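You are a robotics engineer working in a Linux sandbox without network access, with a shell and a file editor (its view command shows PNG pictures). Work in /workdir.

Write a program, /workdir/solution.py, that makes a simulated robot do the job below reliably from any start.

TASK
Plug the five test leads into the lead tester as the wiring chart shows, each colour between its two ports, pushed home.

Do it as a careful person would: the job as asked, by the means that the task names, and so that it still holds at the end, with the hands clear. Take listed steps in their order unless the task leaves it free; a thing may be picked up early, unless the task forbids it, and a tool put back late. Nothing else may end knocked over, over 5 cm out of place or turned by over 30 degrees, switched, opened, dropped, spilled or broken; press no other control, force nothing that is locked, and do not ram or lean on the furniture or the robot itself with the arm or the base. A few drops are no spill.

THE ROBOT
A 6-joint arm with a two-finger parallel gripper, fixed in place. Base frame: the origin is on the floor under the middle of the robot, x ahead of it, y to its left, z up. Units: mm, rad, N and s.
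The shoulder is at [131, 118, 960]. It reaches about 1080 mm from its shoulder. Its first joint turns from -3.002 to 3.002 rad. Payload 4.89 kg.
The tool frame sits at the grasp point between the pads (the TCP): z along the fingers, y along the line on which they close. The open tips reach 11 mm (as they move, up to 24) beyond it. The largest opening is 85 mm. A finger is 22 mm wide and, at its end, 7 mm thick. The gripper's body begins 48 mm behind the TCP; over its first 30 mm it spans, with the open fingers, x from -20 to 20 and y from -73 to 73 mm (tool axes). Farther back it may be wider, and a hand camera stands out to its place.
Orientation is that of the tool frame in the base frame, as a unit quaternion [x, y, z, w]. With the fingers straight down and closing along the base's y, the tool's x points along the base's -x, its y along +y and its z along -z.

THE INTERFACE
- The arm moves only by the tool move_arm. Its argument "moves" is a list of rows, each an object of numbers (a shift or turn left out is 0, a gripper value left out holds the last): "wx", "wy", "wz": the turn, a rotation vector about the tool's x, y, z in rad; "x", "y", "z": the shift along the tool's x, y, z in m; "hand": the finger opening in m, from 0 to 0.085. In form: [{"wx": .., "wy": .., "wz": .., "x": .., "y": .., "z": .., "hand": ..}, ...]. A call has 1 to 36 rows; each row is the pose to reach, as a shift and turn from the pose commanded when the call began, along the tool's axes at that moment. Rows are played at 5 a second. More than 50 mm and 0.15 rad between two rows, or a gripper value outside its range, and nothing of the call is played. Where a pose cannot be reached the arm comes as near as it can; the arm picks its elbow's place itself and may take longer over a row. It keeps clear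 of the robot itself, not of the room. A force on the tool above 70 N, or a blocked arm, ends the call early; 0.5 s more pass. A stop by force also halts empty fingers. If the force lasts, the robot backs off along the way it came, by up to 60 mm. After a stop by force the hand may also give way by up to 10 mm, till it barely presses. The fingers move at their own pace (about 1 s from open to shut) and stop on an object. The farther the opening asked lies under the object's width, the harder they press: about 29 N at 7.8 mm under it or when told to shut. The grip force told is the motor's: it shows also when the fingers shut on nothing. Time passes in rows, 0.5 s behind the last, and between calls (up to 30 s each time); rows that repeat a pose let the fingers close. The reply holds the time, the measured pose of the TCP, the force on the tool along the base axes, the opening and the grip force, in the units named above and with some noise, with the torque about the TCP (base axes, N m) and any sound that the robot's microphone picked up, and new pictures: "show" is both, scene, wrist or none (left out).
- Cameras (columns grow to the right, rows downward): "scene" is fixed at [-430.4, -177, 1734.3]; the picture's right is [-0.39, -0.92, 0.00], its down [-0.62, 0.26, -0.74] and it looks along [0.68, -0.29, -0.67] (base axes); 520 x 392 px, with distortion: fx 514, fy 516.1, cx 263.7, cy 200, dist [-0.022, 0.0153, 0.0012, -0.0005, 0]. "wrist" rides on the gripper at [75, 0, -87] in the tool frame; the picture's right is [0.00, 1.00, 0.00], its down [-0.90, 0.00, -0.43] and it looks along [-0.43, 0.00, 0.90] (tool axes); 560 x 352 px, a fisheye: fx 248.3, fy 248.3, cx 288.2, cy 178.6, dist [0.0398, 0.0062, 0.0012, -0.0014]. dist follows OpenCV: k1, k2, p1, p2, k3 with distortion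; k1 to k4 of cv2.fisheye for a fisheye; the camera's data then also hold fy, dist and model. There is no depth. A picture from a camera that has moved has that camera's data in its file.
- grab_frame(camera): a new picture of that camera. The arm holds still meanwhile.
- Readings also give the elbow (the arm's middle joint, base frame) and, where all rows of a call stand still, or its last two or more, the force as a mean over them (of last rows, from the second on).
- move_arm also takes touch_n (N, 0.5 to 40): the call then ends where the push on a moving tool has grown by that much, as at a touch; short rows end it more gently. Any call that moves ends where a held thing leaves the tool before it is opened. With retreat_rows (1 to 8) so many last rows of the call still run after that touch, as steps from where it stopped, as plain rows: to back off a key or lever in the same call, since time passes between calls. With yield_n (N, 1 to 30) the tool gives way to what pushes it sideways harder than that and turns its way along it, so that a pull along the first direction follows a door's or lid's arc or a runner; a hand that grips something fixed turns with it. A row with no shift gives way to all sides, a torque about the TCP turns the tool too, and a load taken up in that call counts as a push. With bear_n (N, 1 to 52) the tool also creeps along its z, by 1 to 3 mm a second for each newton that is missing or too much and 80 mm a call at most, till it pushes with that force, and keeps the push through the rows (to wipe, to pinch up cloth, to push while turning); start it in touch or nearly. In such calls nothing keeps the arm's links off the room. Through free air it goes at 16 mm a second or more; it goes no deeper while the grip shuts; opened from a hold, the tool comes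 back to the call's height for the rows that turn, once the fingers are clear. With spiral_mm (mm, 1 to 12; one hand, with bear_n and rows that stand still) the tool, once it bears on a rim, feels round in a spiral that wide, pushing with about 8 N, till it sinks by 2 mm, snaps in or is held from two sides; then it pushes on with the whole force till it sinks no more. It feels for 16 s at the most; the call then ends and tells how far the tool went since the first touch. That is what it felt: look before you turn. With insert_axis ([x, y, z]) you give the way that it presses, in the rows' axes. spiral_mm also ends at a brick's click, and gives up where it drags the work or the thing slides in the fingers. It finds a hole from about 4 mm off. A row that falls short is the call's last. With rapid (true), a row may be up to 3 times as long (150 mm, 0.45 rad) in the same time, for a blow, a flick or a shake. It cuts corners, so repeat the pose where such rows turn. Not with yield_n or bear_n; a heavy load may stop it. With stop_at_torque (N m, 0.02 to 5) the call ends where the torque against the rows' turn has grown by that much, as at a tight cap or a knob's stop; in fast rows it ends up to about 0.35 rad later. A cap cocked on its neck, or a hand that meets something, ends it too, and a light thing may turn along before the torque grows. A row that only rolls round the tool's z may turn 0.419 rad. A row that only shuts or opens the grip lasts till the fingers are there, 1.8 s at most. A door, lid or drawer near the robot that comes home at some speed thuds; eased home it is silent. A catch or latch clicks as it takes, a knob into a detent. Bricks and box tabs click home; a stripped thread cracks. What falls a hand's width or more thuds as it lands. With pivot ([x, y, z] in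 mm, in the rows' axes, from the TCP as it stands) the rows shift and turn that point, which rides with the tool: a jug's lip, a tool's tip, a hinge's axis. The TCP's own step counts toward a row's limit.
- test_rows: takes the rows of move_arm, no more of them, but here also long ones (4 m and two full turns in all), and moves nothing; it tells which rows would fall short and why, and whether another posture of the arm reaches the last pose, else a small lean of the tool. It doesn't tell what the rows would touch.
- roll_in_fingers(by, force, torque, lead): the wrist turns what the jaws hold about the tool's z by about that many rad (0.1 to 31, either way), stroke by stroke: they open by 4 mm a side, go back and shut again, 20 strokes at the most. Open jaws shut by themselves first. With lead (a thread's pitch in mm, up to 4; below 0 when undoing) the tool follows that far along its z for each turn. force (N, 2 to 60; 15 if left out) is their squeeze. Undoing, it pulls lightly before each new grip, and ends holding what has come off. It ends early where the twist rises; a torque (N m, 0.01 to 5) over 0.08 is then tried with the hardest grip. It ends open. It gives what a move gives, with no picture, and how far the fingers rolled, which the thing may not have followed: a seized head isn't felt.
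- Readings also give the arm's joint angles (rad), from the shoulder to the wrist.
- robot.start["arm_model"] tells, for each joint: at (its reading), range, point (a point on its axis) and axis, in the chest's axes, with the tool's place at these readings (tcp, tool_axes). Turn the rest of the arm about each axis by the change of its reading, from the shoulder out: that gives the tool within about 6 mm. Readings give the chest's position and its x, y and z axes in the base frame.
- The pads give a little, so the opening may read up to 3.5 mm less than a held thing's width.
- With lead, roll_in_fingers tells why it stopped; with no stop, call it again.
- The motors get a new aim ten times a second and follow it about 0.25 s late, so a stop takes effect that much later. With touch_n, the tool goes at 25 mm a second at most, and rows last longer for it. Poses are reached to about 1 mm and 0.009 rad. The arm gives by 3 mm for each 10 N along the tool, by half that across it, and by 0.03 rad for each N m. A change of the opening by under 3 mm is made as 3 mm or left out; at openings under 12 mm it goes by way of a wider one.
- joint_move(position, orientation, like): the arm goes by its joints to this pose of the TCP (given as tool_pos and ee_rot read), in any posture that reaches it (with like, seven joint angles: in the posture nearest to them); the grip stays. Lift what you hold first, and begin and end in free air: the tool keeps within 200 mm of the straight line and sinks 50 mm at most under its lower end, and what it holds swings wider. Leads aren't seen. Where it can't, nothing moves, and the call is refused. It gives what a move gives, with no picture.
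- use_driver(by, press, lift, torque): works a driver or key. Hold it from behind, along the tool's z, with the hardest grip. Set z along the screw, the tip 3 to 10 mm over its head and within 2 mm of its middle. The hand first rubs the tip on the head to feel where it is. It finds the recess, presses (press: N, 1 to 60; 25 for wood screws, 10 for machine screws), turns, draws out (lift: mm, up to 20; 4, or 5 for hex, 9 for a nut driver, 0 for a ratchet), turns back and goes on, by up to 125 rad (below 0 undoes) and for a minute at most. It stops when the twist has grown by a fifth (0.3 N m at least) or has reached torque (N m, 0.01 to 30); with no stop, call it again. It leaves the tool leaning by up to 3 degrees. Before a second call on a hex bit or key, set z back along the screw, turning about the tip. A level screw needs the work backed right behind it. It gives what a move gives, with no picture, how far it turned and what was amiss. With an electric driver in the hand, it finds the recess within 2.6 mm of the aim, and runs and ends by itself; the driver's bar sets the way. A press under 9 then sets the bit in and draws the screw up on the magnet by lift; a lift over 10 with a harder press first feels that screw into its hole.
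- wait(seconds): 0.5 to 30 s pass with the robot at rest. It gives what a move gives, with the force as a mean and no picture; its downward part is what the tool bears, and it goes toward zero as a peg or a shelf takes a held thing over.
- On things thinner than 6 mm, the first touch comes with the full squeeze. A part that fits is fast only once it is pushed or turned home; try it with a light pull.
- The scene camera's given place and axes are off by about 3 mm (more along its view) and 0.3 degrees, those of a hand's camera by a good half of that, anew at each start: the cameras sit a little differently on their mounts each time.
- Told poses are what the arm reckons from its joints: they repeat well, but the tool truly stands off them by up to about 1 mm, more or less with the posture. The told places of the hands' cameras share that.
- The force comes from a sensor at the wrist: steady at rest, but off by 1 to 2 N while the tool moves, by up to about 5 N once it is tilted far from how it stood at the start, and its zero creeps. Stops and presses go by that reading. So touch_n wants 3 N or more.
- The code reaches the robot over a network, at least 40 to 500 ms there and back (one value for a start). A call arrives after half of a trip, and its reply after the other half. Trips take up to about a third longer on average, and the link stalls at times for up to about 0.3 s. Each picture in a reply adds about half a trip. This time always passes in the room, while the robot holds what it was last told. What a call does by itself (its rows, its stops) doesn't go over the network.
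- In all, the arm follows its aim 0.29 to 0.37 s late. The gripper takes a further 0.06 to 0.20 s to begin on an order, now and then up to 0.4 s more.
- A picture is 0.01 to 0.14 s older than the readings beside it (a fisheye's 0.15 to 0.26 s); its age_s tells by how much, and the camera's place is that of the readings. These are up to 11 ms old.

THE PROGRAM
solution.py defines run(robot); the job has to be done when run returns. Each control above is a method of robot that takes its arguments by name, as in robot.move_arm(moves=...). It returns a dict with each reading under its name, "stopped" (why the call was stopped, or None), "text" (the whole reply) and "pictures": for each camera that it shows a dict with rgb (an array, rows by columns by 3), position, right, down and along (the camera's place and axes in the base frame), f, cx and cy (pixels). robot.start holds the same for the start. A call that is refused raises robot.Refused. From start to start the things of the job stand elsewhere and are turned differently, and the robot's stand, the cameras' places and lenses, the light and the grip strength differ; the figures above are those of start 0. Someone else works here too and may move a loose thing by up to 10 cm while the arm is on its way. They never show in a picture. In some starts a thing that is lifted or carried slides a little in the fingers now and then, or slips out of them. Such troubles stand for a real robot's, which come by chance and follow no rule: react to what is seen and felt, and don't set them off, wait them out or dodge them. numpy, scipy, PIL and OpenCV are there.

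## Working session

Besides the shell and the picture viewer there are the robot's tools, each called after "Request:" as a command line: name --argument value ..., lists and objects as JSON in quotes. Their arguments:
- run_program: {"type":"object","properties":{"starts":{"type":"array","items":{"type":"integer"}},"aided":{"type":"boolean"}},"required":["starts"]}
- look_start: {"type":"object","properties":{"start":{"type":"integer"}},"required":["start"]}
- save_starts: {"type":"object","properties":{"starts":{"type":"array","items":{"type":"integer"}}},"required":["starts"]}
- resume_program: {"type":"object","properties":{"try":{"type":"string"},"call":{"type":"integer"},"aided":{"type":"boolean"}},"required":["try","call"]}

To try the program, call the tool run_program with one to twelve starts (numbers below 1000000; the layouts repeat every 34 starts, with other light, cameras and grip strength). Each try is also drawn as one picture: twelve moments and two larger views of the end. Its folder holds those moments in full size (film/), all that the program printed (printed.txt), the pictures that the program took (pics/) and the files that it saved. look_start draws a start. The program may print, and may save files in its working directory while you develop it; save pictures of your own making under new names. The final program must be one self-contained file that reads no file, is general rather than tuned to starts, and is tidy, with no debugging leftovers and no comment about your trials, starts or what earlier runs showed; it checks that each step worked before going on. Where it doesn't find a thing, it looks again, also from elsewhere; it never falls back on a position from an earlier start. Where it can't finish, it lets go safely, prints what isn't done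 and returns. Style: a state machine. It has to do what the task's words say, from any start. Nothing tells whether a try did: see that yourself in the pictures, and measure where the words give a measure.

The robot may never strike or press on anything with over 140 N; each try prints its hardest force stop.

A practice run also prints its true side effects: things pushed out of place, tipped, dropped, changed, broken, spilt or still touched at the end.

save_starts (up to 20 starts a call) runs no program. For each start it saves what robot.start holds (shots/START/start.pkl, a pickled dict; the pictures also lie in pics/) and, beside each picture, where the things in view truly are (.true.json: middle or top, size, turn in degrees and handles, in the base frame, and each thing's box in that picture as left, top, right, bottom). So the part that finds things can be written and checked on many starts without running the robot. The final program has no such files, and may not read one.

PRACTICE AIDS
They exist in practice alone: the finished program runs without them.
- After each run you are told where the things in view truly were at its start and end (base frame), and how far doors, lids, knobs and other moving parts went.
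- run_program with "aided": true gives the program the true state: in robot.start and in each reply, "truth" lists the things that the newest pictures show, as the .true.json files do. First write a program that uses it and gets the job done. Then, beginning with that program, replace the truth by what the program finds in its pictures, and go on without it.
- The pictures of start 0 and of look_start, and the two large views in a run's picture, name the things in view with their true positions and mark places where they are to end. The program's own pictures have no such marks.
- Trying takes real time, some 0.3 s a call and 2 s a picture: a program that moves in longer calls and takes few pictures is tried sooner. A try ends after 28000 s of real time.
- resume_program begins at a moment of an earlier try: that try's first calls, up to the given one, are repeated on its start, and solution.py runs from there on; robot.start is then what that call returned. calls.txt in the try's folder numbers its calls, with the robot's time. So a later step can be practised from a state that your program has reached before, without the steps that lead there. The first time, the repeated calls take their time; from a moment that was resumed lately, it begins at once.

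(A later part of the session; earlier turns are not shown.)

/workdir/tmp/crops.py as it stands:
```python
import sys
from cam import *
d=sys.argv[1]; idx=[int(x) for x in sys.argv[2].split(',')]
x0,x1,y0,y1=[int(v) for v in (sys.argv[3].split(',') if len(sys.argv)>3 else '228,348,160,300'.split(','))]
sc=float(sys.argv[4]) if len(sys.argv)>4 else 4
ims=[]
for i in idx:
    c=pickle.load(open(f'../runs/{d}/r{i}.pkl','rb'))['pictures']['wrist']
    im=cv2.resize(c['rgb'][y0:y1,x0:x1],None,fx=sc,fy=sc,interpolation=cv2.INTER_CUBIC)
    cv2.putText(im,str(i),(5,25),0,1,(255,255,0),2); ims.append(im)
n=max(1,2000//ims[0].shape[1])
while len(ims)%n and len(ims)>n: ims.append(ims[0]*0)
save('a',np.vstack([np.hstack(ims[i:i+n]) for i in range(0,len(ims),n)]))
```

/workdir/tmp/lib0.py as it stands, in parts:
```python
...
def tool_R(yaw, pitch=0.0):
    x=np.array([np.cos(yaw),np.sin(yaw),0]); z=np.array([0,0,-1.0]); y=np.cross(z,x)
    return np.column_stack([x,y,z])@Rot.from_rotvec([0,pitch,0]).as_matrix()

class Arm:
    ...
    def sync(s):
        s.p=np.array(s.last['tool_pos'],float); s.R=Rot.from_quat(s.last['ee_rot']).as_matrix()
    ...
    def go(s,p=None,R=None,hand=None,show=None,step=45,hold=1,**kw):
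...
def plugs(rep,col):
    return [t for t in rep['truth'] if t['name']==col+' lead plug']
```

```bash
cd /workdir; cat > tmp/short.py <<'E'
import sys,re
for l in open(sys.argv[1]):
    l=l.rstrip()
    l=l.replace("'size': [15.0, 12.0, 37.0], ",'').replace("'name': ",'').replace(' lead plug','').replace('gripper_','g').replace('tool_pos','p').replace(' STOP: None','').replace('.0,',',').replace('.0]',']').replace("'",'')
    l=re.sub(r'\| ee_rot: \[[^]]*\] ','',l); l=re.sub(r'\| torque: \[[^]]*\] ','',l); l=re.sub(r'\| gforce: \S*','',l); l=re.sub(r', foot_top_z: \[[^]]*\]','',l)
    if 'mean force' in l: l=re.sub(r'\| force: \[[^]]*\] ','',l)
    print(l,end=' ' if 0 else '\n')
E
python3 tmp/short.py runs/006_start0/printed.txt | grep -v '   pic' | awk '/=====/{n++} {print}' | cut -c1-330 | head -130
```

```text
GO [ 430. -520. 1000.] t: 3.4 | p: [429.6, -520.3, 1000.4] | force: [0.3, 0.2, -0.2] | gwidth: 30.5 
===== green 3 {green, centre: [541, -653, 746], yaw: -177, tilt: 90}
GO [ 540.5 -642.6  805.4] t: 5.8 | p: [540, -642.9, 805.7] | force: [1.3, -0.1, -1] | gwidth: 27.3 
GO [ 540.5 -642.6  765.4] t: 8.6 | p: [540, -642.6, 766.1] | force: [0.5, 0, 1.7] | gwidth: 27.3 
GO [ 540.  -642.6  766.1] t: 10.3 | p: [540.5, -642.4, 766.6] | mean force: [2.73, 0.1, 2.84] | gwidth: 14.9 
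GO [ 540.  -627.6  821.1] t: 12.4 | p: [540.4, -627.3, 820.1] | force: [0.7, -0.2, -0.8] | gwidth: 14.9 
GO [ 499.8 -608.2  820.3] t: 13.9 | p: [500.2, -607.6, 820.2] | force: [1.2, -0.4, -1.5] | gwidth: 14.9 
GO [ 499.8 -648.2  800.3] t: 16.4 | p: [499.5, -648, 798.9] | mean force: [1.29, -0.4, -0.83] | gwidth: 14.9 
[{green, centre: [500, -659, 779], yaw: -180, tilt: 91}]
GO [ 499.8 -650.2  800.3] t: 18.2 | p: [499.7, -650.2, 799.2] | mean force: [0.88, 1.28, -0.29] | gwidth: 14.9 
GO [ 499.8 -652.2  800.3] t: 19.9 | p: [500.2, -651.4, 799.2] | mean force: [1.55, 0.68, -0.68] | gwidth: 14.9 
GO [ 499.8 -654.2  800.3] t: 21.6 | p: [500.2, -652.5, 800.1] | mean force: [2.65, 2.7, 0.28] | gwidth: 14.9 
GO [ 499.8 -656.2  800.3] t: 23.3 | p: [500.3, -654.3, 800.4] | mean force: [1.69, 3.98, 0.14] | gwidth: 14.9 
GO [ 499.8 -658.2  800.3] t: 25.0 | p: [500.4, -654.8, 800.5] | mean force: [0.79, 8.16, 2] | gwidth: 14.9 
GO [ 499.8 -660.2  800.3] t: 26.7 | p: [500, -656.3, 800.3] | mean force: [1.45, 9.97, 2.89] | gwidth: 14.9 
GO [ 499.8 -662.2  800.3] t: 28.4 | p: [500.3, -657.1, 800.3] | mean force: [1.9, 12.75, 3.5] | gwidth: 14.9 
GO [ 499.8 -664.2  800.3] t: 30.1 | p: [500.1, -661, 800.6] | mean force: [0.95, 8.36, 2.35] | gwidth: 14.9  | heard: snap
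GO [ 499.8 -666.2  800.3] t: 31.8 | p: [500.3, -661.7, 800.6] | mean force: [0.86, 12.15, 3.43] | gwidth: 14.9 
GO [ 499.8 -668.2  800.3] t: 33.5 | p: [500.3, -661.9, 800.7] | mean force: [-0.32, 18.11, 4.93] | gwidth: 14.9 
GO [ 499.8 -670.2  800.3] t: 35.2 | p: [500.3, -662, 800.8] | mean force: [0.14, 20.85, 5.34] | gwidth: 14.9 
GO [ 499.8 -672.2  800.3] t: 37.0 | p: [500.3, -662.2, 800.9] | mean force: [-1.28, 27.17, 6.52] | gwidth: 14.9 
GO [ 499.8 -674.2  800.3] t: 38.6 | p: [500.5, -663.4, 800.3] | mean force: [-2.6, 30.85, 5.45] | gwidth: 14.9 
GO [ 499.8 -676.2  800.3] t: 40.4 | p: [500.4, -664.9, 800] | mean force: [-2.56, 31.41, 4.2] | gwidth: 14.9 
GO [ 499.8 -676.2  800.3] t: 41.7 | p: [500.4, -664.9, 800] | mean force: [-2.82, 31.31, 4.25] | gwidth: 14.9 
[{green, centre: [501, -673, 780], yaw: -180, tilt: 91}]
GO [ 500.4 -664.9  800. ] t: 44.2 | p: [500.4, -664.7, 800] | mean force: [1.25, -0.05, -0.86] | gwidth: 28.1 
GO [ 500.4 -654.9  850. ] t: 46.2 | p: [499.6, -663.8, 849.6] | force: [2, 0.8, -0.9] | gwidth: 28.1 
GO [ 430. -560.  960.] t: 48.1 | p: [428.8, -565.2, 956] | force: [0.9, -0.3, -1.4] | gwidth: 28.1 
[{green, centre: [501, -673, 780], yaw: 180, tilt: 90}, {green, centre: [496, -655, 746], yaw: -172, tilt: 90}]
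===== green 9 {green, centre: [496, -655, 746], yaw: -172, tilt: 90}
GO [ 494.6 -644.7  805.4] t: 50.4 | p: [494, -654.7, 804] | force: [1.4, 0.6, 0.1] | gwidth: 28.1 
GO [ 494.6 -644.7  765.4] t: 53.2 | p: [493.9, -655.9, 766] | force: [1.3, -0.2, 3.2] | gwidth: 28.1 
GO [ 493.9 -655.9  766. ] t: 55.2 | p: [497.4, -654.8, 766.7] | mean force: [5.84, 2.79, 4.86] | gwidth: 15.1 
GO [ 493.9 -640.9  821. ] t: 57.2 | p: [494.4, -640.8, 819.8] | force: [1.1, -0.6, -0.5] | gwidth: 15.1  | heard: pop
GO [ 213.9 -619.8  820.8] t: 60.8 | p: [214.7, -620.1, 819.4] | force: [2.1, 0.2, -1.1] | gwidth: 15.1 
GO [ 213.9 -659.8  800.8] t: 63.2 | p: [214.6, -655.6, 800.2] | mean force: [1.46, 14.58, 3.33] | gwidth: 15.1 
[{green, centre: [215, -673, 794], yaw: 178, tilt: 20}, {green, centre: [215, -655, 780], yaw: 180, tilt: 88}]
GO [ 213.9 -661.8  800.8] t: 65.1 | p: [214.5, -655.9, 800.1] | mean force: [1.94, 19.65, 3.98] | gwidth: 15.1 
GO [ 213.9 -663.8  800.8] t: 66.8 | p: [214.6, -656.4, 799.4] | mean force: [1.39, 26.61, 4.59] | gwidth: 15.1 
GO [ 213.9 -665.8  800.8] t: 68.5 | p: [214.8, -657.4, 798.3] | mean force: [-0.23, 29.33, 2.8] | gwidth: 15.1 
GO [ 213.9 -667.8  800.8] t: 70.3 | p: [214.6, -658.8, 797.9] | mean force: [-0.38, 30.54, 1.31] | gwidth: 15.1 
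GO [ 213.9 -669.8  800.8] t: 72.0 | p: [214.5, -660.6, 797] | mean force: [-0.07, 31.46, -0.26] | gwidth: 15.1 
GO [ 213.9 -671.8  800.8] t: 73.7 | p: [214.4, -662.3, 796.4] | mean force: [0.37, 31.63, -0.96] | gwidth: 15.1 
GO [ 213.9 -673.8  800.8] t: 75.4 | p: [214.5, -664, 796.2] | mean force: [-0.2, 31.73, -2.72] | gwidth: 15.1 
GO [ 213.9 -675.8  800.8] t: 77.1 | p: [214.2, -666.1, 796.1] | mean force: [-0.25, 29.61, -2.72] | gwidth: 15.1 
GO [ 213.9 -677.8  800.8] t: 78.8 | p: [214.2, -666.2, 796.2] | mean force: [-1.91, 35.91, -1.32] | gwidth: 15.1 
GO [ 213.9 -679.8  800.8] t: 80.5 | p: [214.2, -666.4, 796.3] | mean force: [-2.66, 41.99, 0.11] | gwidth: 15.1 
GO [ 213.9 -679.8  800.8] t: 81.8 | p: [214.2, -666.4, 796.3] | mean force: [-2.77, 42.18, 0.22] | gwidth: 15.1 
[{green, centre: [215, -674, 794], yaw: -180, tilt: 17}, {green, centre: [215, -659, 775], yaw: 180, tilt: 80}]
GO [ 214.2 -666.4  796.3] t: 84.5 | p: [214.1, -666.2, 795.9] | mean force: [1.68, 0.2, -0.53] | gwidth: 28.1 
GO [ 214.2 -656.4  846.3] t: 86.5 | p: [214.4, -668, 849.9] | force: [1.7, 0, -0.9] | gwidth: 28.1 
GO [ 430. -560.  960.] t: 88.9 | p: [430.1, -566.1, 959.4] | force: [0.6, 0.2, -0.7] | gwidth: 28.1 
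[{green, centre: [220, -662, 770], yaw: 163, tilt: 87}, {green, centre: [216, -659, 758], yaw: 173, tilt: 90}]
===== red 2 {red, centre: [363, -634, 746], yaw: -168, tilt: 90}
GO [ 360.8 -623.9  805.4] t: 91.2 | p: [360.8, -637, 807.6] | force: [2.2, 0.1, -0.8] | gwidth: 28.1 
GO [ 360.8 -623.9  765.4] t: 94.0 | p: [361.4, -638.3, 767.9] | force: [1.8, 0.1, -0.3] | gwidth: 28.1 
GO [ 361.4 -638.3  767.9] t: 95.7 | p: [361.2, -639.2, 768.2] | mean force: [2.4, 0.23, -0.37] | gwidth: 14.9 
GO [ 361.4 -623.3  822.9] t: 97.8 | p: [361.3, -623.8, 823.2] | force: [1.5, -0.5, -0.5] | gwidth: 14.9 
GO [ 541.6 -623.5  822.8] t: 100.5 | p: [541.3, -623.3, 821.7] | force: [0.3, -0.5, 0] | gwidth: 14.9 
GO [ 541.6 -663.5  802.8] t: 102.9 | p: [541.4, -663.2, 802.2] | mean force: [1.4, 0.14, -0.37] | gwidth: 14.9 
[{red, centre: [542, -657, 780], yaw: -179, tilt: 88}]
GO [ 541.6 -698.5  802.8] t: 105.9 | p: [541.4, -666.5, 801.2] | force: [1.1, 1.6, 0.6] | gwidth: 14.9  | stopped in row 10: the force on the tool changed by as much as was asked; the commanded pose now lies on the rows line, as far along as the tool got STOP: stopped in row 10: the force on the tool changed by as much as was as
GO [ 541.4 -666.5  801.2] t: 107.2 | p: [541.5, -666.6, 801.2] | mean force: [-0.8, 4.68, 0.79] | gwidth: 14.9 
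[{red, centre: [542, -660, 780], yaw: -180, tilt: 86}]
GO [ 541.5 -666.6  801.2] t: 109.5 | p: [541.5, -666.6, 801.1] | mean force: [1.09, 0.49, 0] | gwidth: 28.1 
GO [ 541.5 -656.6  851.2] t: 111.5 | p: [541.7, -657, 851.7] | force: [1.5, -0.6, -0.4] | gwidth: 28.1 
GO [ 430. -560.  960.] t: 113.6 | p: [429.5, -560.3, 959] | force: [0.8, 0.1, -0.5] | gwidth: 28.1 
[{red, centre: [545, -663, 746], yaw: -157, tilt: 90}, {red, centre: [317, -644, 746], yaw: 144, tilt: 90}]
===== red 5 {red, centre: [545, -663, 746], yaw: -157, tilt: 90}
GO [ 540.9 -653.5  805.4] t: 115.9 | p: [540.6, -653.7, 804.9] | force: [1.3, 0, -0.7] | gwidth: 28.1 
GO [ 540.9 -653.5  765.4] t: 118.7 | p: [541.1, -654.2, 766.1] | force: [1.5, -0.2, 0.6] | gwidth: 28.1 
GO [ 541.1 -654.2  766.1] t: 120.7 | p: [541.3, -653.9, 766.6] | mean force: [1.68, -0.26, 2.67] | gwidth: 14.9 
GO [ 541.1 -639.2  821.1] t: 122.7 | p: [540.8, -639.2, 820.5] | force: [1.7, -0.2, -1] | gwidth: 14.9 
GO [ 392.1 -609.2  820.5] t: 125.2 | p: [392.7, -609.2, 819.9] | force: [1.5, -0.4, -0.2] | gwidth: 14.9 
GO [ 392.1 -649.2  800.5] t: 127.7 | p: [392.2, -648.9, 800.1] | mean force: [1.74, -0.44, -0.64] | gwidth: 14.9 
[{red, centre: [393, -659, 779], yaw: -180, tilt: 90}]
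GO [ 392.1 -684.2  800.5] t: 131.9 | p: [392.4, -666.3, 800] | force: [2, 3.1, 1.2] | gwidth: 14.9  | heard: snap | stopped in row 16: the force on the tool changed by as much as was asked; the commanded pose now lies on the rows line, as far along as the tool got STOP: stopped in row 16: the force on the tool changed by as much
GO [ 392.4 -666.3  800. ] t: 133.2 | p: [392.4, -666.3, 800] | mean force: [2.47, 4.01, 1.44] | gwidth: 14.9 
[{red, centre: [393, -673, 780], yaw: -180, tilt: 90}]
GO [ 392.4 -666.3  800. ] t: 135.5 | p: [392.4, -666.3, 800] | mean force: [1.56, 0.64, -1.16] | gwidth: 28.1 
GO [ 392.4 -656.3  850. ] t: 137.5 | p: [392.4, -656.5, 849.6] | force: [1.2, -0.6, -0.5] | gwidth: 28.1 
GO [ 430. -560.  960.] t: 139.4 | p: [430.3, -560.6, 959.4] | force: [0.4, 0, -0.7] | gwidth: 28.1 
[{red, centre: [393, -673, 780], yaw: -180, tilt: 90}, {red, centre: [320, -642, 746], yaw: 167, tilt: 90}]
===== black 4 {black, centre: [259, -655, 746], yaw: -175, tilt: 90}
GO [ 258.1 -644.7  805.4] t: 141.8 | p: [258.1, -644.5, 805.3] | force: [1.7, -0.5, -0.6] | gwidth: 28.1 
GO [ 258.1 -644.7  765.4] t: 144.7 | p: [258.1, -645.2, 765.9] | force: [1.3, 0.1, 2.1] | gwidth: 28.1 
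GO [ 258.1 -645.2  765.9] t: 146.4 | p: [258.1, -645, 766.7] | mean force: [1.94, 0.35, 3.8] | gwidth: 14.9 
GO [ 258.1 -630.2  820.9] t: 148.5 | p: [258.4, -630.4, 820] | force: [1.2, 0.1, -1.1] | gwidth: 14.9 
GO [ 456.  -608.9  820.2] t: 151.2 | p: [455.9, -608.3, 819.5] | force: [0.8, -0.5, -0.8] | gwidth: 14.9 
GO [ 456.  -648.9  800.2] t: 153.6 | p: [455.9, -648.1, 799.4] | mean force: [1.63, 0.79, -0.48] | gwidth: 14.9 
[{black, centre: [457, -658, 779], yaw: -180, tilt: 90}]
GO [ 456.  -648.9  800.2] t: 159.1 | p: [456.4, -665.5, 802.6] | mean force: [1.13, 11.16, 1.82] | gwidth: 14.9  | the tool went since the first touch: [0.3, -10.2, 1.9] | heard: snap | stopped in row 4: it sank and bears again, or is held from two sides; the commanded pose is now the measured one STOP: stopped in row 4: it sank
GO [ 456.4 -665.5  802.6] t: 160.3 | p: [456.4, -665.6, 802.6] | mean force: [0.62, 4.32, -0.86] | gwidth: 14.9 
[{black, centre: [457, -672, 781], yaw: -180, tilt: 86}]
GO [ 456.4 -665.6  802.6] t: 162.2 | p: [456.8, -665.8, 801.8] | mean force: [0.93, 1.06, -0.87] | gwidth: 28.1 
GO [ 456.4 -655.6  852.6] t: 164.2 | p: [457.1, -656.2, 851.5] | force: [1.1, 0.3, -1] | gwidth: 28.1 
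GO [ 430. -560.  960.] t: 166.2 | p: [430.7, -559.8, 959.4] | force: [0.3, -0.6, -0.3] | gwidth: 28.1 
[{black, centre: [457, -672, 781], yaw: -180, tilt: 87}, {black, centre: [209, -658, 746], yaw: 158, tilt: 90}]
===== black 7 {black, centre: [209, -658, 746], yaw: 158, tilt: 90}
GO [ 212.9 -648.4  805.4] t: 168.8 | p: [212.7, -648.9, 805.1] | force: [1.5, 0.2, -0.6] | gwidth: 28.1 
GO [ 212.9 -648.4  765.4] t: 171.0 | p: [212.8, -648.9, 783.9] | force: [1.1, 0.4, -0.7] | gwidth: 28.1  | stopped in row 3: the force on the tool changed by as much as was asked; the commanded pose now lies on the rows line, as far along as the tool got STOP: stopped in row 3: the force on the tool changed by as much as was ask
GO [ 212.8 -648.9  783.9] t: 172.9 | p: [213, -648.9, 784.1] | mean force: [1.44, 0.48, -0.82] | gwidth: 15.1 
GO [ 212.8 -633.9  838.9] t: 175.0 | p: [213.3, -633.9, 839.1] | force: [1.9, -0.2, -1.3] | gwidth: 15.1 
GO [ 304.4 -608.8  838.2] t: 176.9 | p: [305.2, -609, 837.8] | force: [0.9, 0.1, -0.8] | gwidth: 15.1 
GO [ 304.4 -648.8  818.2] t: 179.3 | p: [304.8, -648.9, 817.8] | mean force: [1.74, 0.04, -0.57] | gwidth: 15.1 
[{black, centre: [457, -672, 781], yaw: -180, tilt: 88}]
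GO [ 304.4 -648.8  818.2] t: 197.8 | p: [304.8, -656.4, 818.3] | mean force: [1.42, 7.78, -0.39] | gwidth: 14.9  | the tool went since the first touch: [0.4, -0.1, 0.1]
GO [ 304.8 -656.4  818.3] t: 199.1 | p: [304.5, -656.4, 818.6] | mean force: [2.46, 7.75, -2.11] | gwidth: 14.9 
[{black, centre: [457, -672, 781], yaw: -180, tilt: 88}]
GO [ 304.5 -656.4  818.6] t: 201.4 | p: [304.5, -656.3, 818.8] | mean force: [1.13, -0.05, -0.6] | gwidth: 28.1 
GO [ 304.5 -646.4  868.6] t: 203.4 | p: [303.2, -647.7, 869.2] | force: [1, -0.5, -0.6] | gwidth: 28.1 
GO [ 430. -560.  960.] t: 205.3 | p: [428.3, -560.9, 961.3] | force: [-0.4, -0.5, -0.9] | gwidth: 28.1 
[{black, centre: [457, -672, 781], yaw: -180, tilt: 88}, {black, centre: [210, -658, 746], yaw: 142, tilt: 90}]
===== yellow 0 {yellow, centre: [531, -541, 746], yaw: -151, tilt: 90}
GO [ 526.  -531.9  805.4] t: 207.6 | p: [524.9, -534.3, 807.6] | force: [1.3, -0.8, 0.1] | gwidth: 28.1 
GO [ 526.  -531.9  765.4] t: 210.4 | p: [525.8, -534.7, 767.7] | force: [1.5, -0.1, -0.5] | gwidth: 28.1 
GO [ 525.8 -534.7  767.7] t: 212.2 | p: [525.9, -534.7, 767.7] | mean force: [1.78, -0.04, -0.51] | gwidth: 14.9 
GO [ 525.8 -519.7  822.7] t: 214.2 | p: [525.6, -519.6, 822] | force: [0.7, -0.2, -1.4] | gwidth: 14.9 
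GO [ 630.8 -611.   822.4] t: 216.5 | p: [630.7, -610.6, 821.2] | force: [1, -0.1, -1.3] | gwidth: 15.1 
GO [ 630.8 -651.   802.4] t: 219.0 | p: [630.5, -650.7, 801.4] | mean force: [1.64, 0.15, -0.36] | gwidth: 15.1 
[{yellow, centre: [631, -658, 780], yaw: -180, tilt: 89}]
GO [ 630.8 -651.   802.4] t: 237.2 | p: [632.4, -661.1, 802.6] | mean force: [2.74, 7.39, -0.4] | gwidth: 14.9  | the tool went since the first touch: [0, -3.1, 0.3]
GO [ 632.4 -661.1  802.6] t: 238.6 | p: [632.3, -661.1, 802.6] | mean force: [10.75, 6.57, -0.89] | gwidth: 14.9 
[{yellow, centre: [633, -668, 780], yaw: -179, tilt: 89}]
GO [ 632.3 -661.1  802.6] t: 240.8 | p: [632.5, -660.9, 802.6] | mean force: [0.97, -0.16, 0.43] | gwidth: 28.1 
GO [ 632.3 -651.1  852.6] t: 242.9 | p: [628.6, -654.1, 853.6] | force: [1.7, 0.6, -1] | gwidth: 28.1 
GO [ 430. -560.  960.] t: 245.2 | p: [428.6, -560, 962.6] | force: [1, -0.5, -0.3] | gwidth: 28.1 
[{yellow, centre: [633, -668, 779], yaw: -179, tilt: 94}, {yellow, centre: [485, -574, 746], yaw: 139, tilt: 90}]
===== yellow 6 {yellow, centre: [485, -574, 746], yaw: 139, tilt: 90}
GO [ 491.8 -566.2  805.4] t: 247.6 | p: [488.9, -567.6, 807.1] | force: [0.7, 0.7, 0.3] | gwidth: 28.1 
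```

```bash
cd /workdir/tmp; grep -A1 'GO \[ 430. -5' ../runs/006_start0/printed.txt | grep pic | awk '{printf "%s,",$2}'; python3 crops.py 006_start0 0,7,14,21,28,35,42,49,56,63,70 60,500,0,280 1.5
```

```text
0,7,14,21,28,35,42,49,56,63,70,
```

View /workdir/tmp/a.png

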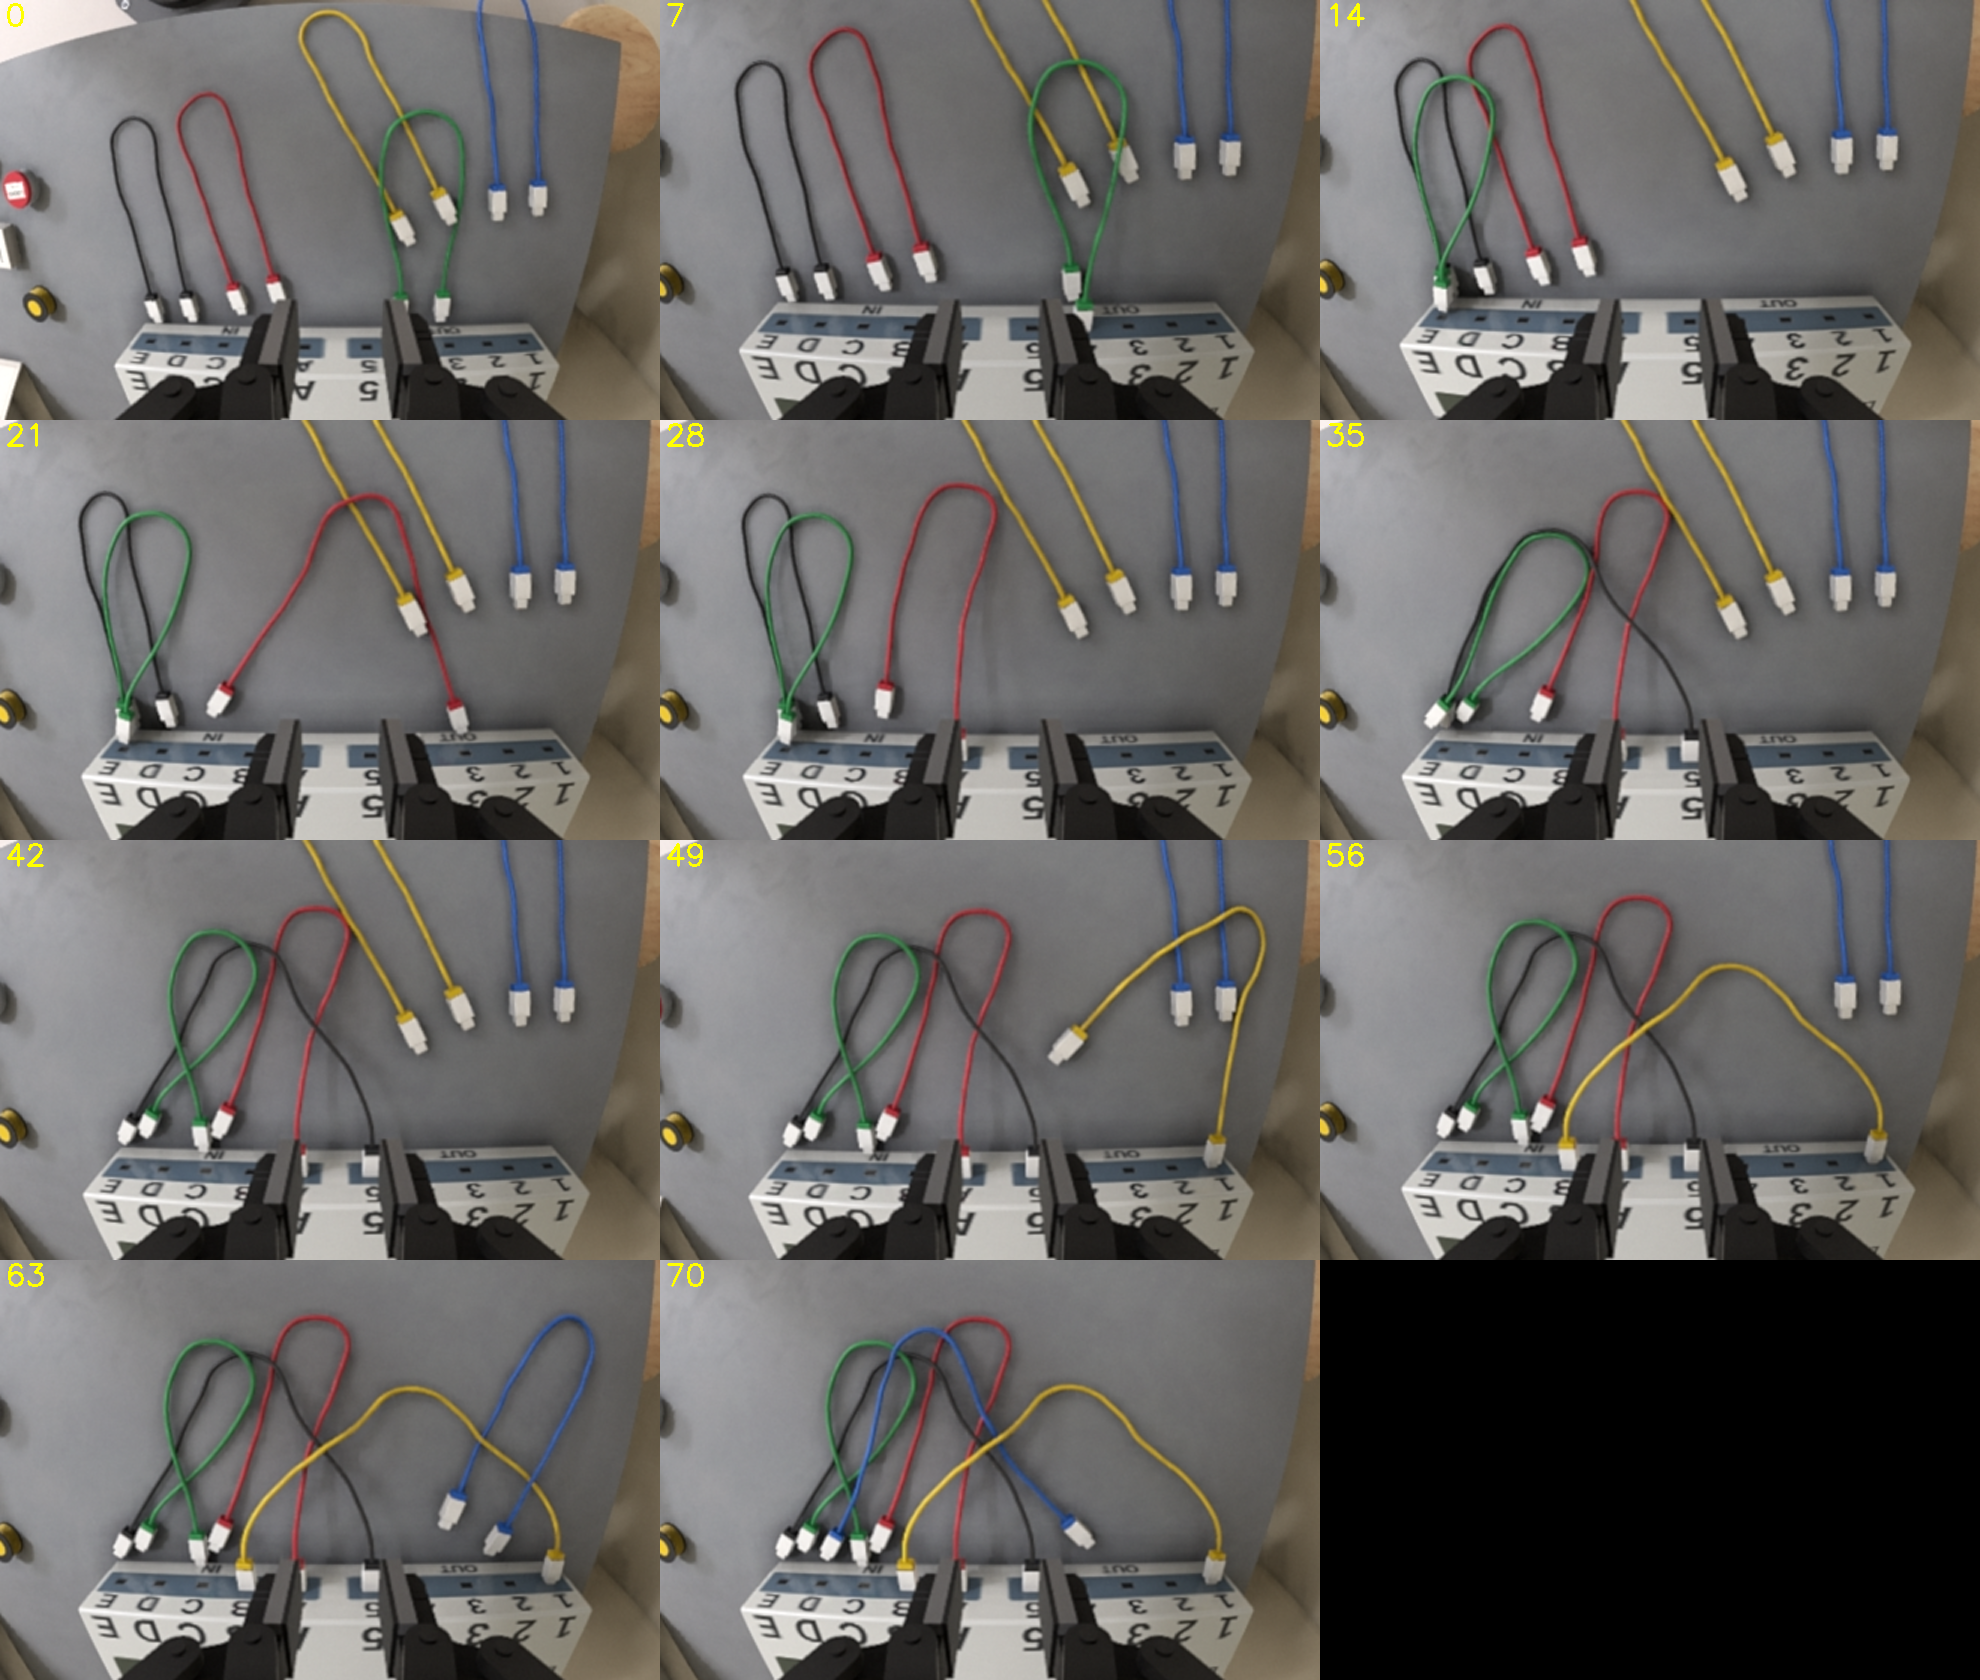

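```bash
cd /workdir; python3 tmp/short.py runs/006_start0/printed.txt | sed -n '/yellow 6/,$p' | cut -c1-260; cd tmp;  python3 crops.py 006_start0 57,58,59,60,61,62,64,65,66,67,68,69 188,388,100,300 2.4
```

```text
===== yellow 6 {yellow, centre: [485, -574, 746], yaw: 139, tilt: 90}
GO [ 491.8 -566.2  805.4] t: 247.6 | p: [488.9, -567.6, 807.1] | force: [0.7, 0.7, 0.3] | gwidth: 28.1 
   pic 50
GO [ 491.8 -566.2  765.4] t: 250.5 | p: [488.5, -568.2, 767.3] | force: [0.5, 0.4, 0.1] | gwidth: 28.1 
GO [ 488.5 -568.2  767.3] t: 252.2 | p: [488.5, -568.2, 767.4] | mean force: [0.66, 0.33, 0.18] | gwidth: 14.9 
   pic 51
GO [ 488.5 -553.2  822.3] t: 254.2 | p: [488.7, -554, 822.1] | force: [0.9, 0.1, -0.7] | gwidth: 14.9 
GO [ 346.8 -612.3  821.9] t: 256.8 | p: [346.6, -612.3, 821.6] | force: [1.6, 0.2, -0.5] | gwidth: 14.9 
   pic 52
GO [ 346.8 -652.3  801.9] t: 259.2 | p: [346.3, -652.2, 801.9] | mean force: [1.78, -0.19, -0.23] | gwidth: 14.9 
   pic 53
[{yellow, centre: [633, -668, 779], yaw: -179, tilt: 94}, {yellow, centre: [347, -659, 780], yaw: 180, tilt: 89}]
GO [ 346.8 -652.3  801.9] t: 264.5 | p: [348.1, -666.3, 802.1] | mean force: [3.33, 24.36, 3.23] | gwidth: 14.9  | heard: snap
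GO [ 348.1 -666.3  802.1] t: 265.8 | p: [348.1, -666.3, 802.1] | mean force: [2.8, 28.18, 3.68] | gwidth: 14.9 
   pic 54
[{yellow, centre: [633, -668, 779], yaw: -179, tilt: 94}, {yellow, centre: [349, -672, 780], yaw: -180, tilt: 88}]
GO [ 348.1 -666.3  802.1] t: 268.5 | p: [348.2, -666.2, 802.1] | mean force: [1.5, 0.82, -0.69] | gwidth: 28.1 
   pic 55
GO [ 348.1 -656.3  852.1] t: 270.5 | p: [346.7, -664.4, 851.9] | force: [1.2, 0, -0.5] | gwidth: 28.1 
GO [ 430. -560.  960.] t: 272.4 | p: [428.4, -565.6, 957.5] | force: [0.2, -0.2, -0.3] | gwidth: 28.1 
   pic 56
[{yellow, centre: [632, -668, 779], yaw: -178, tilt: 94}, {yellow, centre: [349, -672, 780], yaw: 180, tilt: 88}]
===== blue 1 {blue, centre: [631, -527, 746], yaw: -170, tilt: 90}
GO [ 629.2 -516.8  805.4] t: 275.0 | p: [628.3, -526.8, 801.4] | force: [1.6, -0.6, 0.1] | gwidth: 28.1 
   pic 57
GO [ 629.2 -516.8  765.4] t: 277.9 | p: [627.9, -527.8, 766.5] | force: [1.1, -0.6, 0.1] | gwidth: 28.1  | stopped in row 5: the force on the tool changed by as much as was asked; the commanded pose now lies on the rows line, as far along as the tool got STOP:
GO [ 627.9 -527.8  766.5] t: 279.8 | p: [628.2, -527.7, 767] | mean force: [2.19, -0.35, 0.45] | gwidth: 14.9 
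   pic 58
GO [ 627.9 -512.8  821.5] t: 281.9 | p: [628.3, -513.1, 820.8] | force: [1.6, 0.1, -0.2] | gwidth: 14.9 
GO [ 584.9 -619.4  821.2] t: 284.0 | p: [585.4, -619.4, 821.1] | force: [2, 0.6, -0.3] | gwidth: 14.9 
   pic 59
GO [ 584.9 -659.4  801.2] t: 286.4 | p: [585, -659.7, 800.5] | mean force: [1.73, -0.04, -0.11] | gwidth: 14.9 
   pic 60
[{blue, centre: [586, -659, 780], yaw: -180, tilt: 89}]
GO [ 584.9 -659.4  801.2] t: 291.7 | p: [585.8, -665.7, 799.7] | mean force: [-3.24, 27.08, 2.87] | gwidth: 15.1 
GO [ 585.8 -665.7  799.7] t: 293.0 | p: [585.8, -665.7, 799.7] | mean force: [-3.51, 30, 2.89] | gwidth: 15.1 
   pic 61
[{blue, centre: [586, -664, 779], yaw: 179, tilt: 90}]
GO [ 585.8 -665.7  799.7] t: 295.4 | p: [585.6, -665.4, 799.1] | mean force: [1.86, 0.72, -0.29] | gwidth: 28.1 
   pic 62
GO [ 585.8 -655.7  849.7] t: 297.5 | p: [584.8, -663.6, 850.4] | force: [1.6, 0, -0.2] | gwidth: 28.1 
GO [ 430. -560.  960.] t: 299.6 | p: [428.6, -564.9, 957.5] | force: [0, -0.1, -0.2] | gwidth: 28.1 
   pic 63
[{blue, centre: [581, -652, 748], yaw: 166, tilt: 76}, {blue, centre: [531, -622, 746], yaw: 164, tilt: 90}]
===== blue 8 {blue, centre: [581, -652, 748], yaw: 166, tilt: 76}
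GO [ 583.5 -641.9  807.4] t: 302.1 | p: [582.8, -650.8, 807.7] | force: [1.5, 0, -0.2] | gwidth: 28.1 
   pic 64
GO [ 583.5 -641.9  767.4] t: 304.9 | p: [583, -652.3, 768.1] | force: [1, -0.5, 0.6] | gwidth: 28.1 
GO [ 583.  -652.3  768.1] t: 306.6 | p: [582.9, -652.5, 767.4] | mean force: [1.06, 0.47, 0.19] | gwidth: 15.1 
   pic 65
GO [ 583.  -637.3  823.1] t: 308.7 | p: [583.2, -637.4, 822.9] | force: [1.1, 0.4, -1.4] | gwidth: 15.1 
GO [ 262.5 -619.   820.8] t: 312.4 | p: [262.6, -619.2, 821.6] | force: [1.7, 0, -1.3] | gwidth: 15.1 
   pic 66
GO [ 262.5 -659.   800.8] t: 314.9 | p: [262.3, -659.2, 801.7] | mean force: [1.69, -0.41, 0.39] | gwidth: 15.1 
   pic 67
[{blue, centre: [263, -659, 782], yaw: 180, tilt: 75}]
GO [ 262.5 -659.   800.8] t: 320.1 | p: [262.4, -664.3, 801.3] | mean force: [-1.59, 27.16, 3.7] | gwidth: 15.1 
GO [ 262.4 -664.3  801.3] t: 321.4 | p: [262.5, -664.3, 801.2] | mean force: [-1.82, 29.38, 3.73] | gwidth: 15.1 
   pic 68
[{blue, centre: [263, -664, 782], yaw: -179, tilt: 73}]
GO [ 262.5 -664.3  801.2] t: 323.7 | p: [261.9, -665.2, 800.9] | mean force: [1.46, 0.73, -0.64] | gwidth: 28.1 
   pic 69
GO [ 262.5 -654.3  851.2] t: 325.7 | p: [262.6, -662.3, 851.2] | force: [0.3, -0.3, -0.6] | gwidth: 28.1 
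GO [ 430. -560.  960.] t: 327.8 | p: [429.9, -565, 958.2] | force: [-0.5, -0.6, -0.7] | gwidth: 28.1 
   pic 70
[{blue, centre: [264, -658, 746], yaw: -37, tilt: 89}, {blue, centre: [502, -645, 746], yaw: 45, tilt: 90}]
```

View /workdir/tmp/a.png

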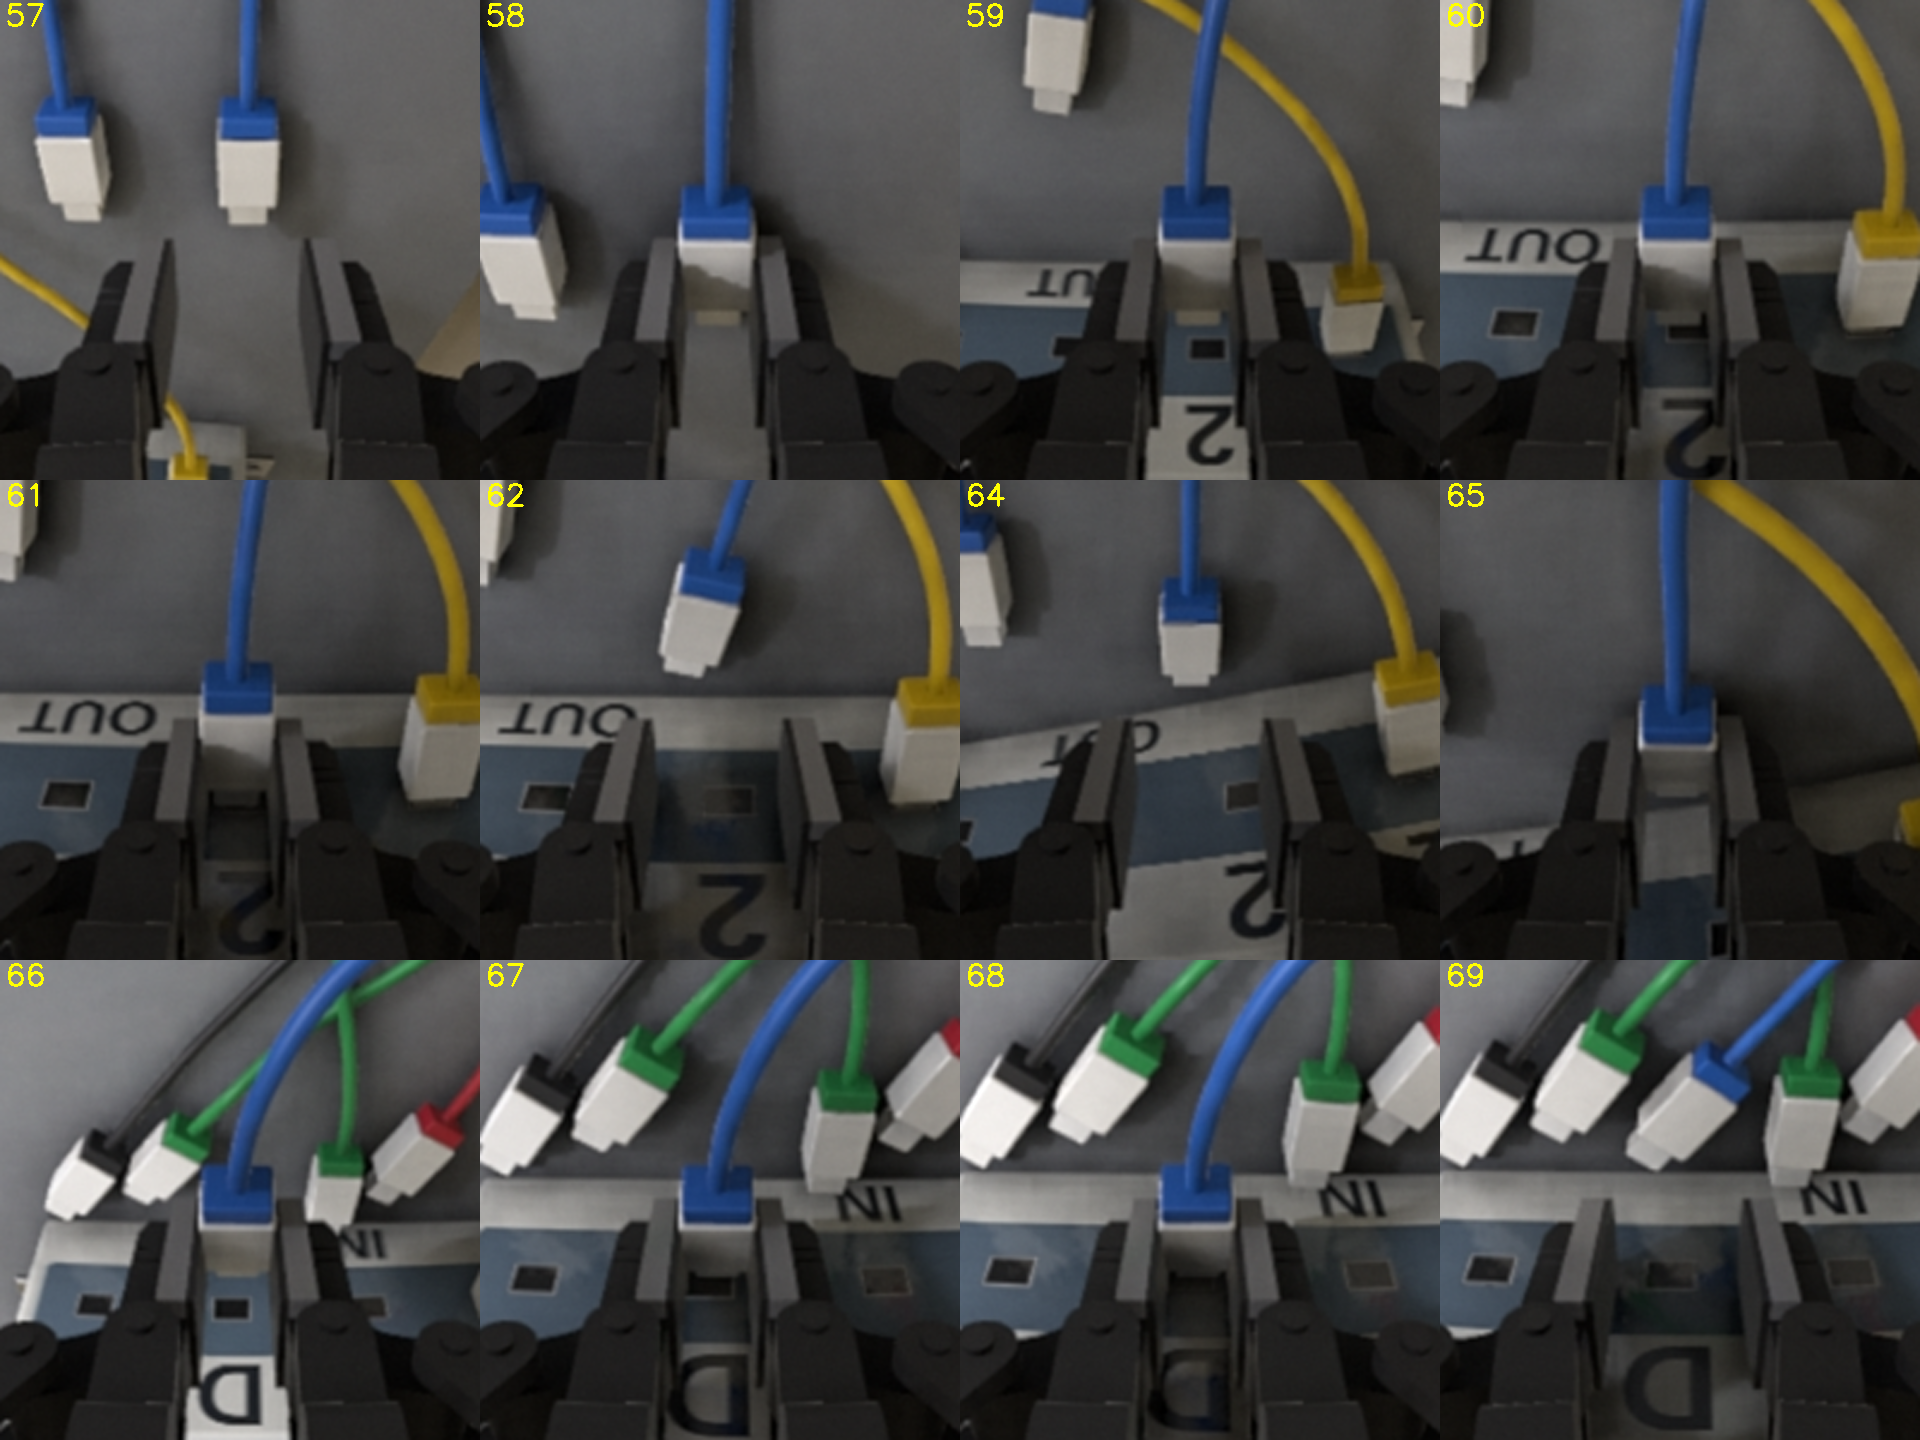

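```bash
cd /workdir; cat tmp/lib0.py > solution.py; cat >> solution.py <<'E'
PU=np.array([-208,-164,-120,-76,-32,32,76,120,164,208.])
def port(i): return np.array([424.6-PU[i],-682.2,780.0])
def run(robot):
    a=Arm(robot)
    pitch=-0.17
    a.go(a.p+[0,0,1],hold=2); c=np.array(a.last['tool_pos']); print(c-a.p); a.sync()
    a.go([430,-520,1000],tool_R(np.pi/2),show='wrist',hand=30)
    t=max(plugs(a.last,'blue'),key=lambda p:p['centre'][0]); print(t)
    h=np.radians(t['yaw']-90); d=np.array([np.cos(h),np.sin(h),0])
    R=tool_R(h+np.pi,pitch)
    g=np.array(t['centre'])-d*6
    tcp=g-R[:,2]*18+[0,0,3.5]
    a.go(tcp+[0,0,60],R,show='wrist',hand=24)
    a.go(tcp,R,step=10)
    a.go(hand=0,show='wrist',hold=1)
    off=Rot.from_quat(a.last['ee_rot']).as_matrix().T@(np.array(t['centre'])+d*18.5-a.last['tool_pos']); off[1]=0
    a.go(a.p+[0,15,55],step=15)
    R=tool_R(np.pi/2,pitch)
    P=port(1)
    a.go(P+[0,45,20]-R@off,R,step=25,show='wrist')
    a.go(P+[0,12,0]-R@off,R,step=10,show='wrist',hold=2)
    a.go(P+[0,3,0]-R@off,R,step=3,show='wrist',hold=2)
    print([p for p in plugs(a.last,'blue') if p['centre'][2]>770])
    for j in range(12):
        a.go(a.p+[0,-2,0],hold=2)
        if abs(a.last['force'][1])>24: break
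    a.go(show='wrist')
    print([p for p in plugs(a.last,'blue') if p['centre'][2]>770])
    for j in range(16):
        a.go(a.p+[0,1.5,0],hold=2)
    a.go(show='wrist')
    print([p for p in plugs(a.last,'blue') if p['centre'][2]>770])
E
```

```text
(no output)
```

Request:
resume_program --try "006_start0" --call 133 --aided true

```text
start 0: the program ran to its end; ended at 390 s after 38 calls; force stops 0; side effects: blue test lead b is still touched; picture: runs/007_start0/film.png
truly, at the start (base frame, mm): yellow test lead middle [453.0, -448.0, 743.0]; yellow lead plug middle [531.0, -541.0, 746.0], turned -151.0 degrees; yellow lead plug middle [491.0, -563.0, 746.0], turned -151.0 degrees; blue test lead middle [591.0, -413.0, 743.0]; blue lead plug middle [632.0, -527.0, 746.0], turned -171.0 degrees; blue lead plug middle [586.0, -534.0, 746.0], turned -171.0 degrees; red test lead middle [315.0, -522.0, 743.0]; red lead plug middle [363.0, -634.0, 746.0], turned -168.0 degrees; red lead plug middle [318.0, -644.0, 746.0], turned -168.0 degrees; green test lead middle [510.0, -537.0, 745.0]; green lead plug middle [541.0, -653.0, 746.0], turned -177.0 degrees; green lead plug middle [495.0, -655.0, 746.0], turned -177.0 degrees; black test lead middle [226.0, -538.0, 743.0]; black lead plug middle [259.0, -655.0, 746.0], turned -175.0 degrees; black lead plug middle [213.0, -659.0, 746.0], turned -175.0 degrees
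truly, at the end (base frame, mm): yellow test lead middle [489.0, -576.0, 761.0]; yellow lead plug middle [632.0, -668.0, 779.0], turned -178.0 degrees; yellow lead plug middle [349.0, -672.0, 780.0], turned 180.0 degrees; blue test lead middle [448.0, -572.0, 759.0]; blue lead plug middle [270.0, -646.0, 747.0], turned -58.0 degrees; blue lead plug middle [589.0, -657.0, 782.0], turned 0.0 degrees; red test lead middle [390.0, -548.0, 749.0]; red lead plug middle [393.0, -673.0, 780.0], turned -180.0 degrees; red lead plug middle [318.0, -647.0, 746.0], turned 151.0 degrees; green test lead middle [307.0, -555.0, 746.0]; green lead plug middle [239.0, -649.0, 747.0], turned 144.0 degrees; green lead plug middle [295.0, -663.0, 746.0], turned 175.0 degrees; black test lead middle [351.0, -564.0, 751.0]; black lead plug middle [457.0, -672.0, 780.0], turned -179.0 degrees; black lead plug middle [210.0, -658.0, 746.0], turned 141.0 degrees; wiring chart middle [416.0, -913.0, 873.0], turned 180.0 degrees
ipper_force: 28.9 STOP: None
GO [ 588.6 -660.1  801.7] t: 378.2 | tool_pos: [588.3, -662.7, 801.2] | ee_rot: [0.704, 0.705, -0.061, 0.062] | force: [0.4, -8.1, -3.7] | mean force: [0.73, -8.04, -3.54] | torque: [-0.04, 0.19, -0.07] | gripper_width: 14.9 | gripper_force: 28.6 STOP: None
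GO [ 588.6 -658.6  801.7] t: 379.7 | tool_pos: [588.3, -661.4, 801.3] | ee_rot: [0.704, 0.705, -0.061, 0.062] | force: [-0.2, -7.9, -3.0] | mean force: [0.02, -7.88, -3.03] | torque: [-0.07, 0.08, -0.05] | gripper_width: 14.9 | gripper_force: 28.7 STOP: None
GO [ 588.6 -657.1  801.7] t: 381.2 | tool_pos: [588.4, -656.2, 801.5] | ee_rot: [0.705, 0.705, -0.059, 0.058] | force: [-2.7, 0.8, -3.1] | mean force: [-1.62, 0.12, -3.49] | torque: [0.2, 0.08, -0.09] | gripper_width: 14.9 | gripper_force: 29.2 | heard: pop STOP: None
GO [ 588.6 -655.6  801.7] t: 382.7 | tool_pos: [588.7, -655.4, 801.6] | ee_rot: [0.704, 0.705, -0.059, 0.059] | force: [-1.8, 0.9, -3.5] | mean force: [-1.7, 0.62, -3.48] | torque: [0.09, 0.08, -0.08] | gripper_width: 14.9 | gripper_force: 28.8 STOP: None
GO [ 588.6 -654.1  801.7] t: 384.2 | tool_pos: [588.8, -653.9, 802.8] | ee_rot: [0.703, 0.706, -0.059, 0.06] | force: [0.6, 0.1, -0.5] | mean force: [0.59, 0.13, -0.35] | torque: [-0.01, 0.1, -0.04] | gripper_width: 14.9 | gripper_force: 28.9 STOP: None
GO [ 588.6 -652.6  801.7] t: 385.8 | tool_pos: [588.4, -651.8, 802.6] | ee_rot: [0.703, 0.706, -0.059, 0.06] | force: [0.9, -0.2, -0.4] | mean force: [0.54, -0.43, -0.49] | torque: [0.02, 0.14, -0.03] | gripper_width: 14.9 | gripper_force: 28.9 STOP: None
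GO [ 588.6 -651.1  801.7] t: 387.3 | tool_pos: [589.1, -650.9, 802.5] | ee_rot: [0.703, 0.706, -0.059, 0.06] | force: [0.0, -0.6, -0.4] | mean force: [0.05, -0.58, -0.54] | torque: [0.09, 0.02, 0.0] | gripper_width: 14.9 | gripper_force: 29.0 STOP: None
GO [ 588.6 -649.6  801.7] t: 388.8 | tool_pos: [588.7, -648.8, 803.3] | ee_rot: [0.703, 0.706, -0.059, 0.06] | force: [0.5, -0.7, -0.6] | mean force: [0.4, -0.56, -0.65] | torque: [0.09, 0.07, -0.05] | gripper_width: 14.9 | gripper_force: 29.0 STOP: None
GO [ 588.6 -649.6  801.7] t: 390.1 | tool_pos: [588.6, -648.8, 803.3] | ee_rot: [0.703, 0.706, -0.059, 0.06] | force: [0.5, -1.0, -0.5] | mean force: [0.51, -0.67, -0.62] | torque: [0.13, 0.07, -0.05] | gripper_width: 14.9 | gripper_force: 28.7 STOP: None
   pic 7
[{'name': 'blue lead plug', 'centre': [589.0, -657.0, 782.0], 'size': [15.0, 12.0, 37.0], 'yaw': 0.0, 'tilt': 90, 'foot_top_z': [776.0, 788.0]}]
```

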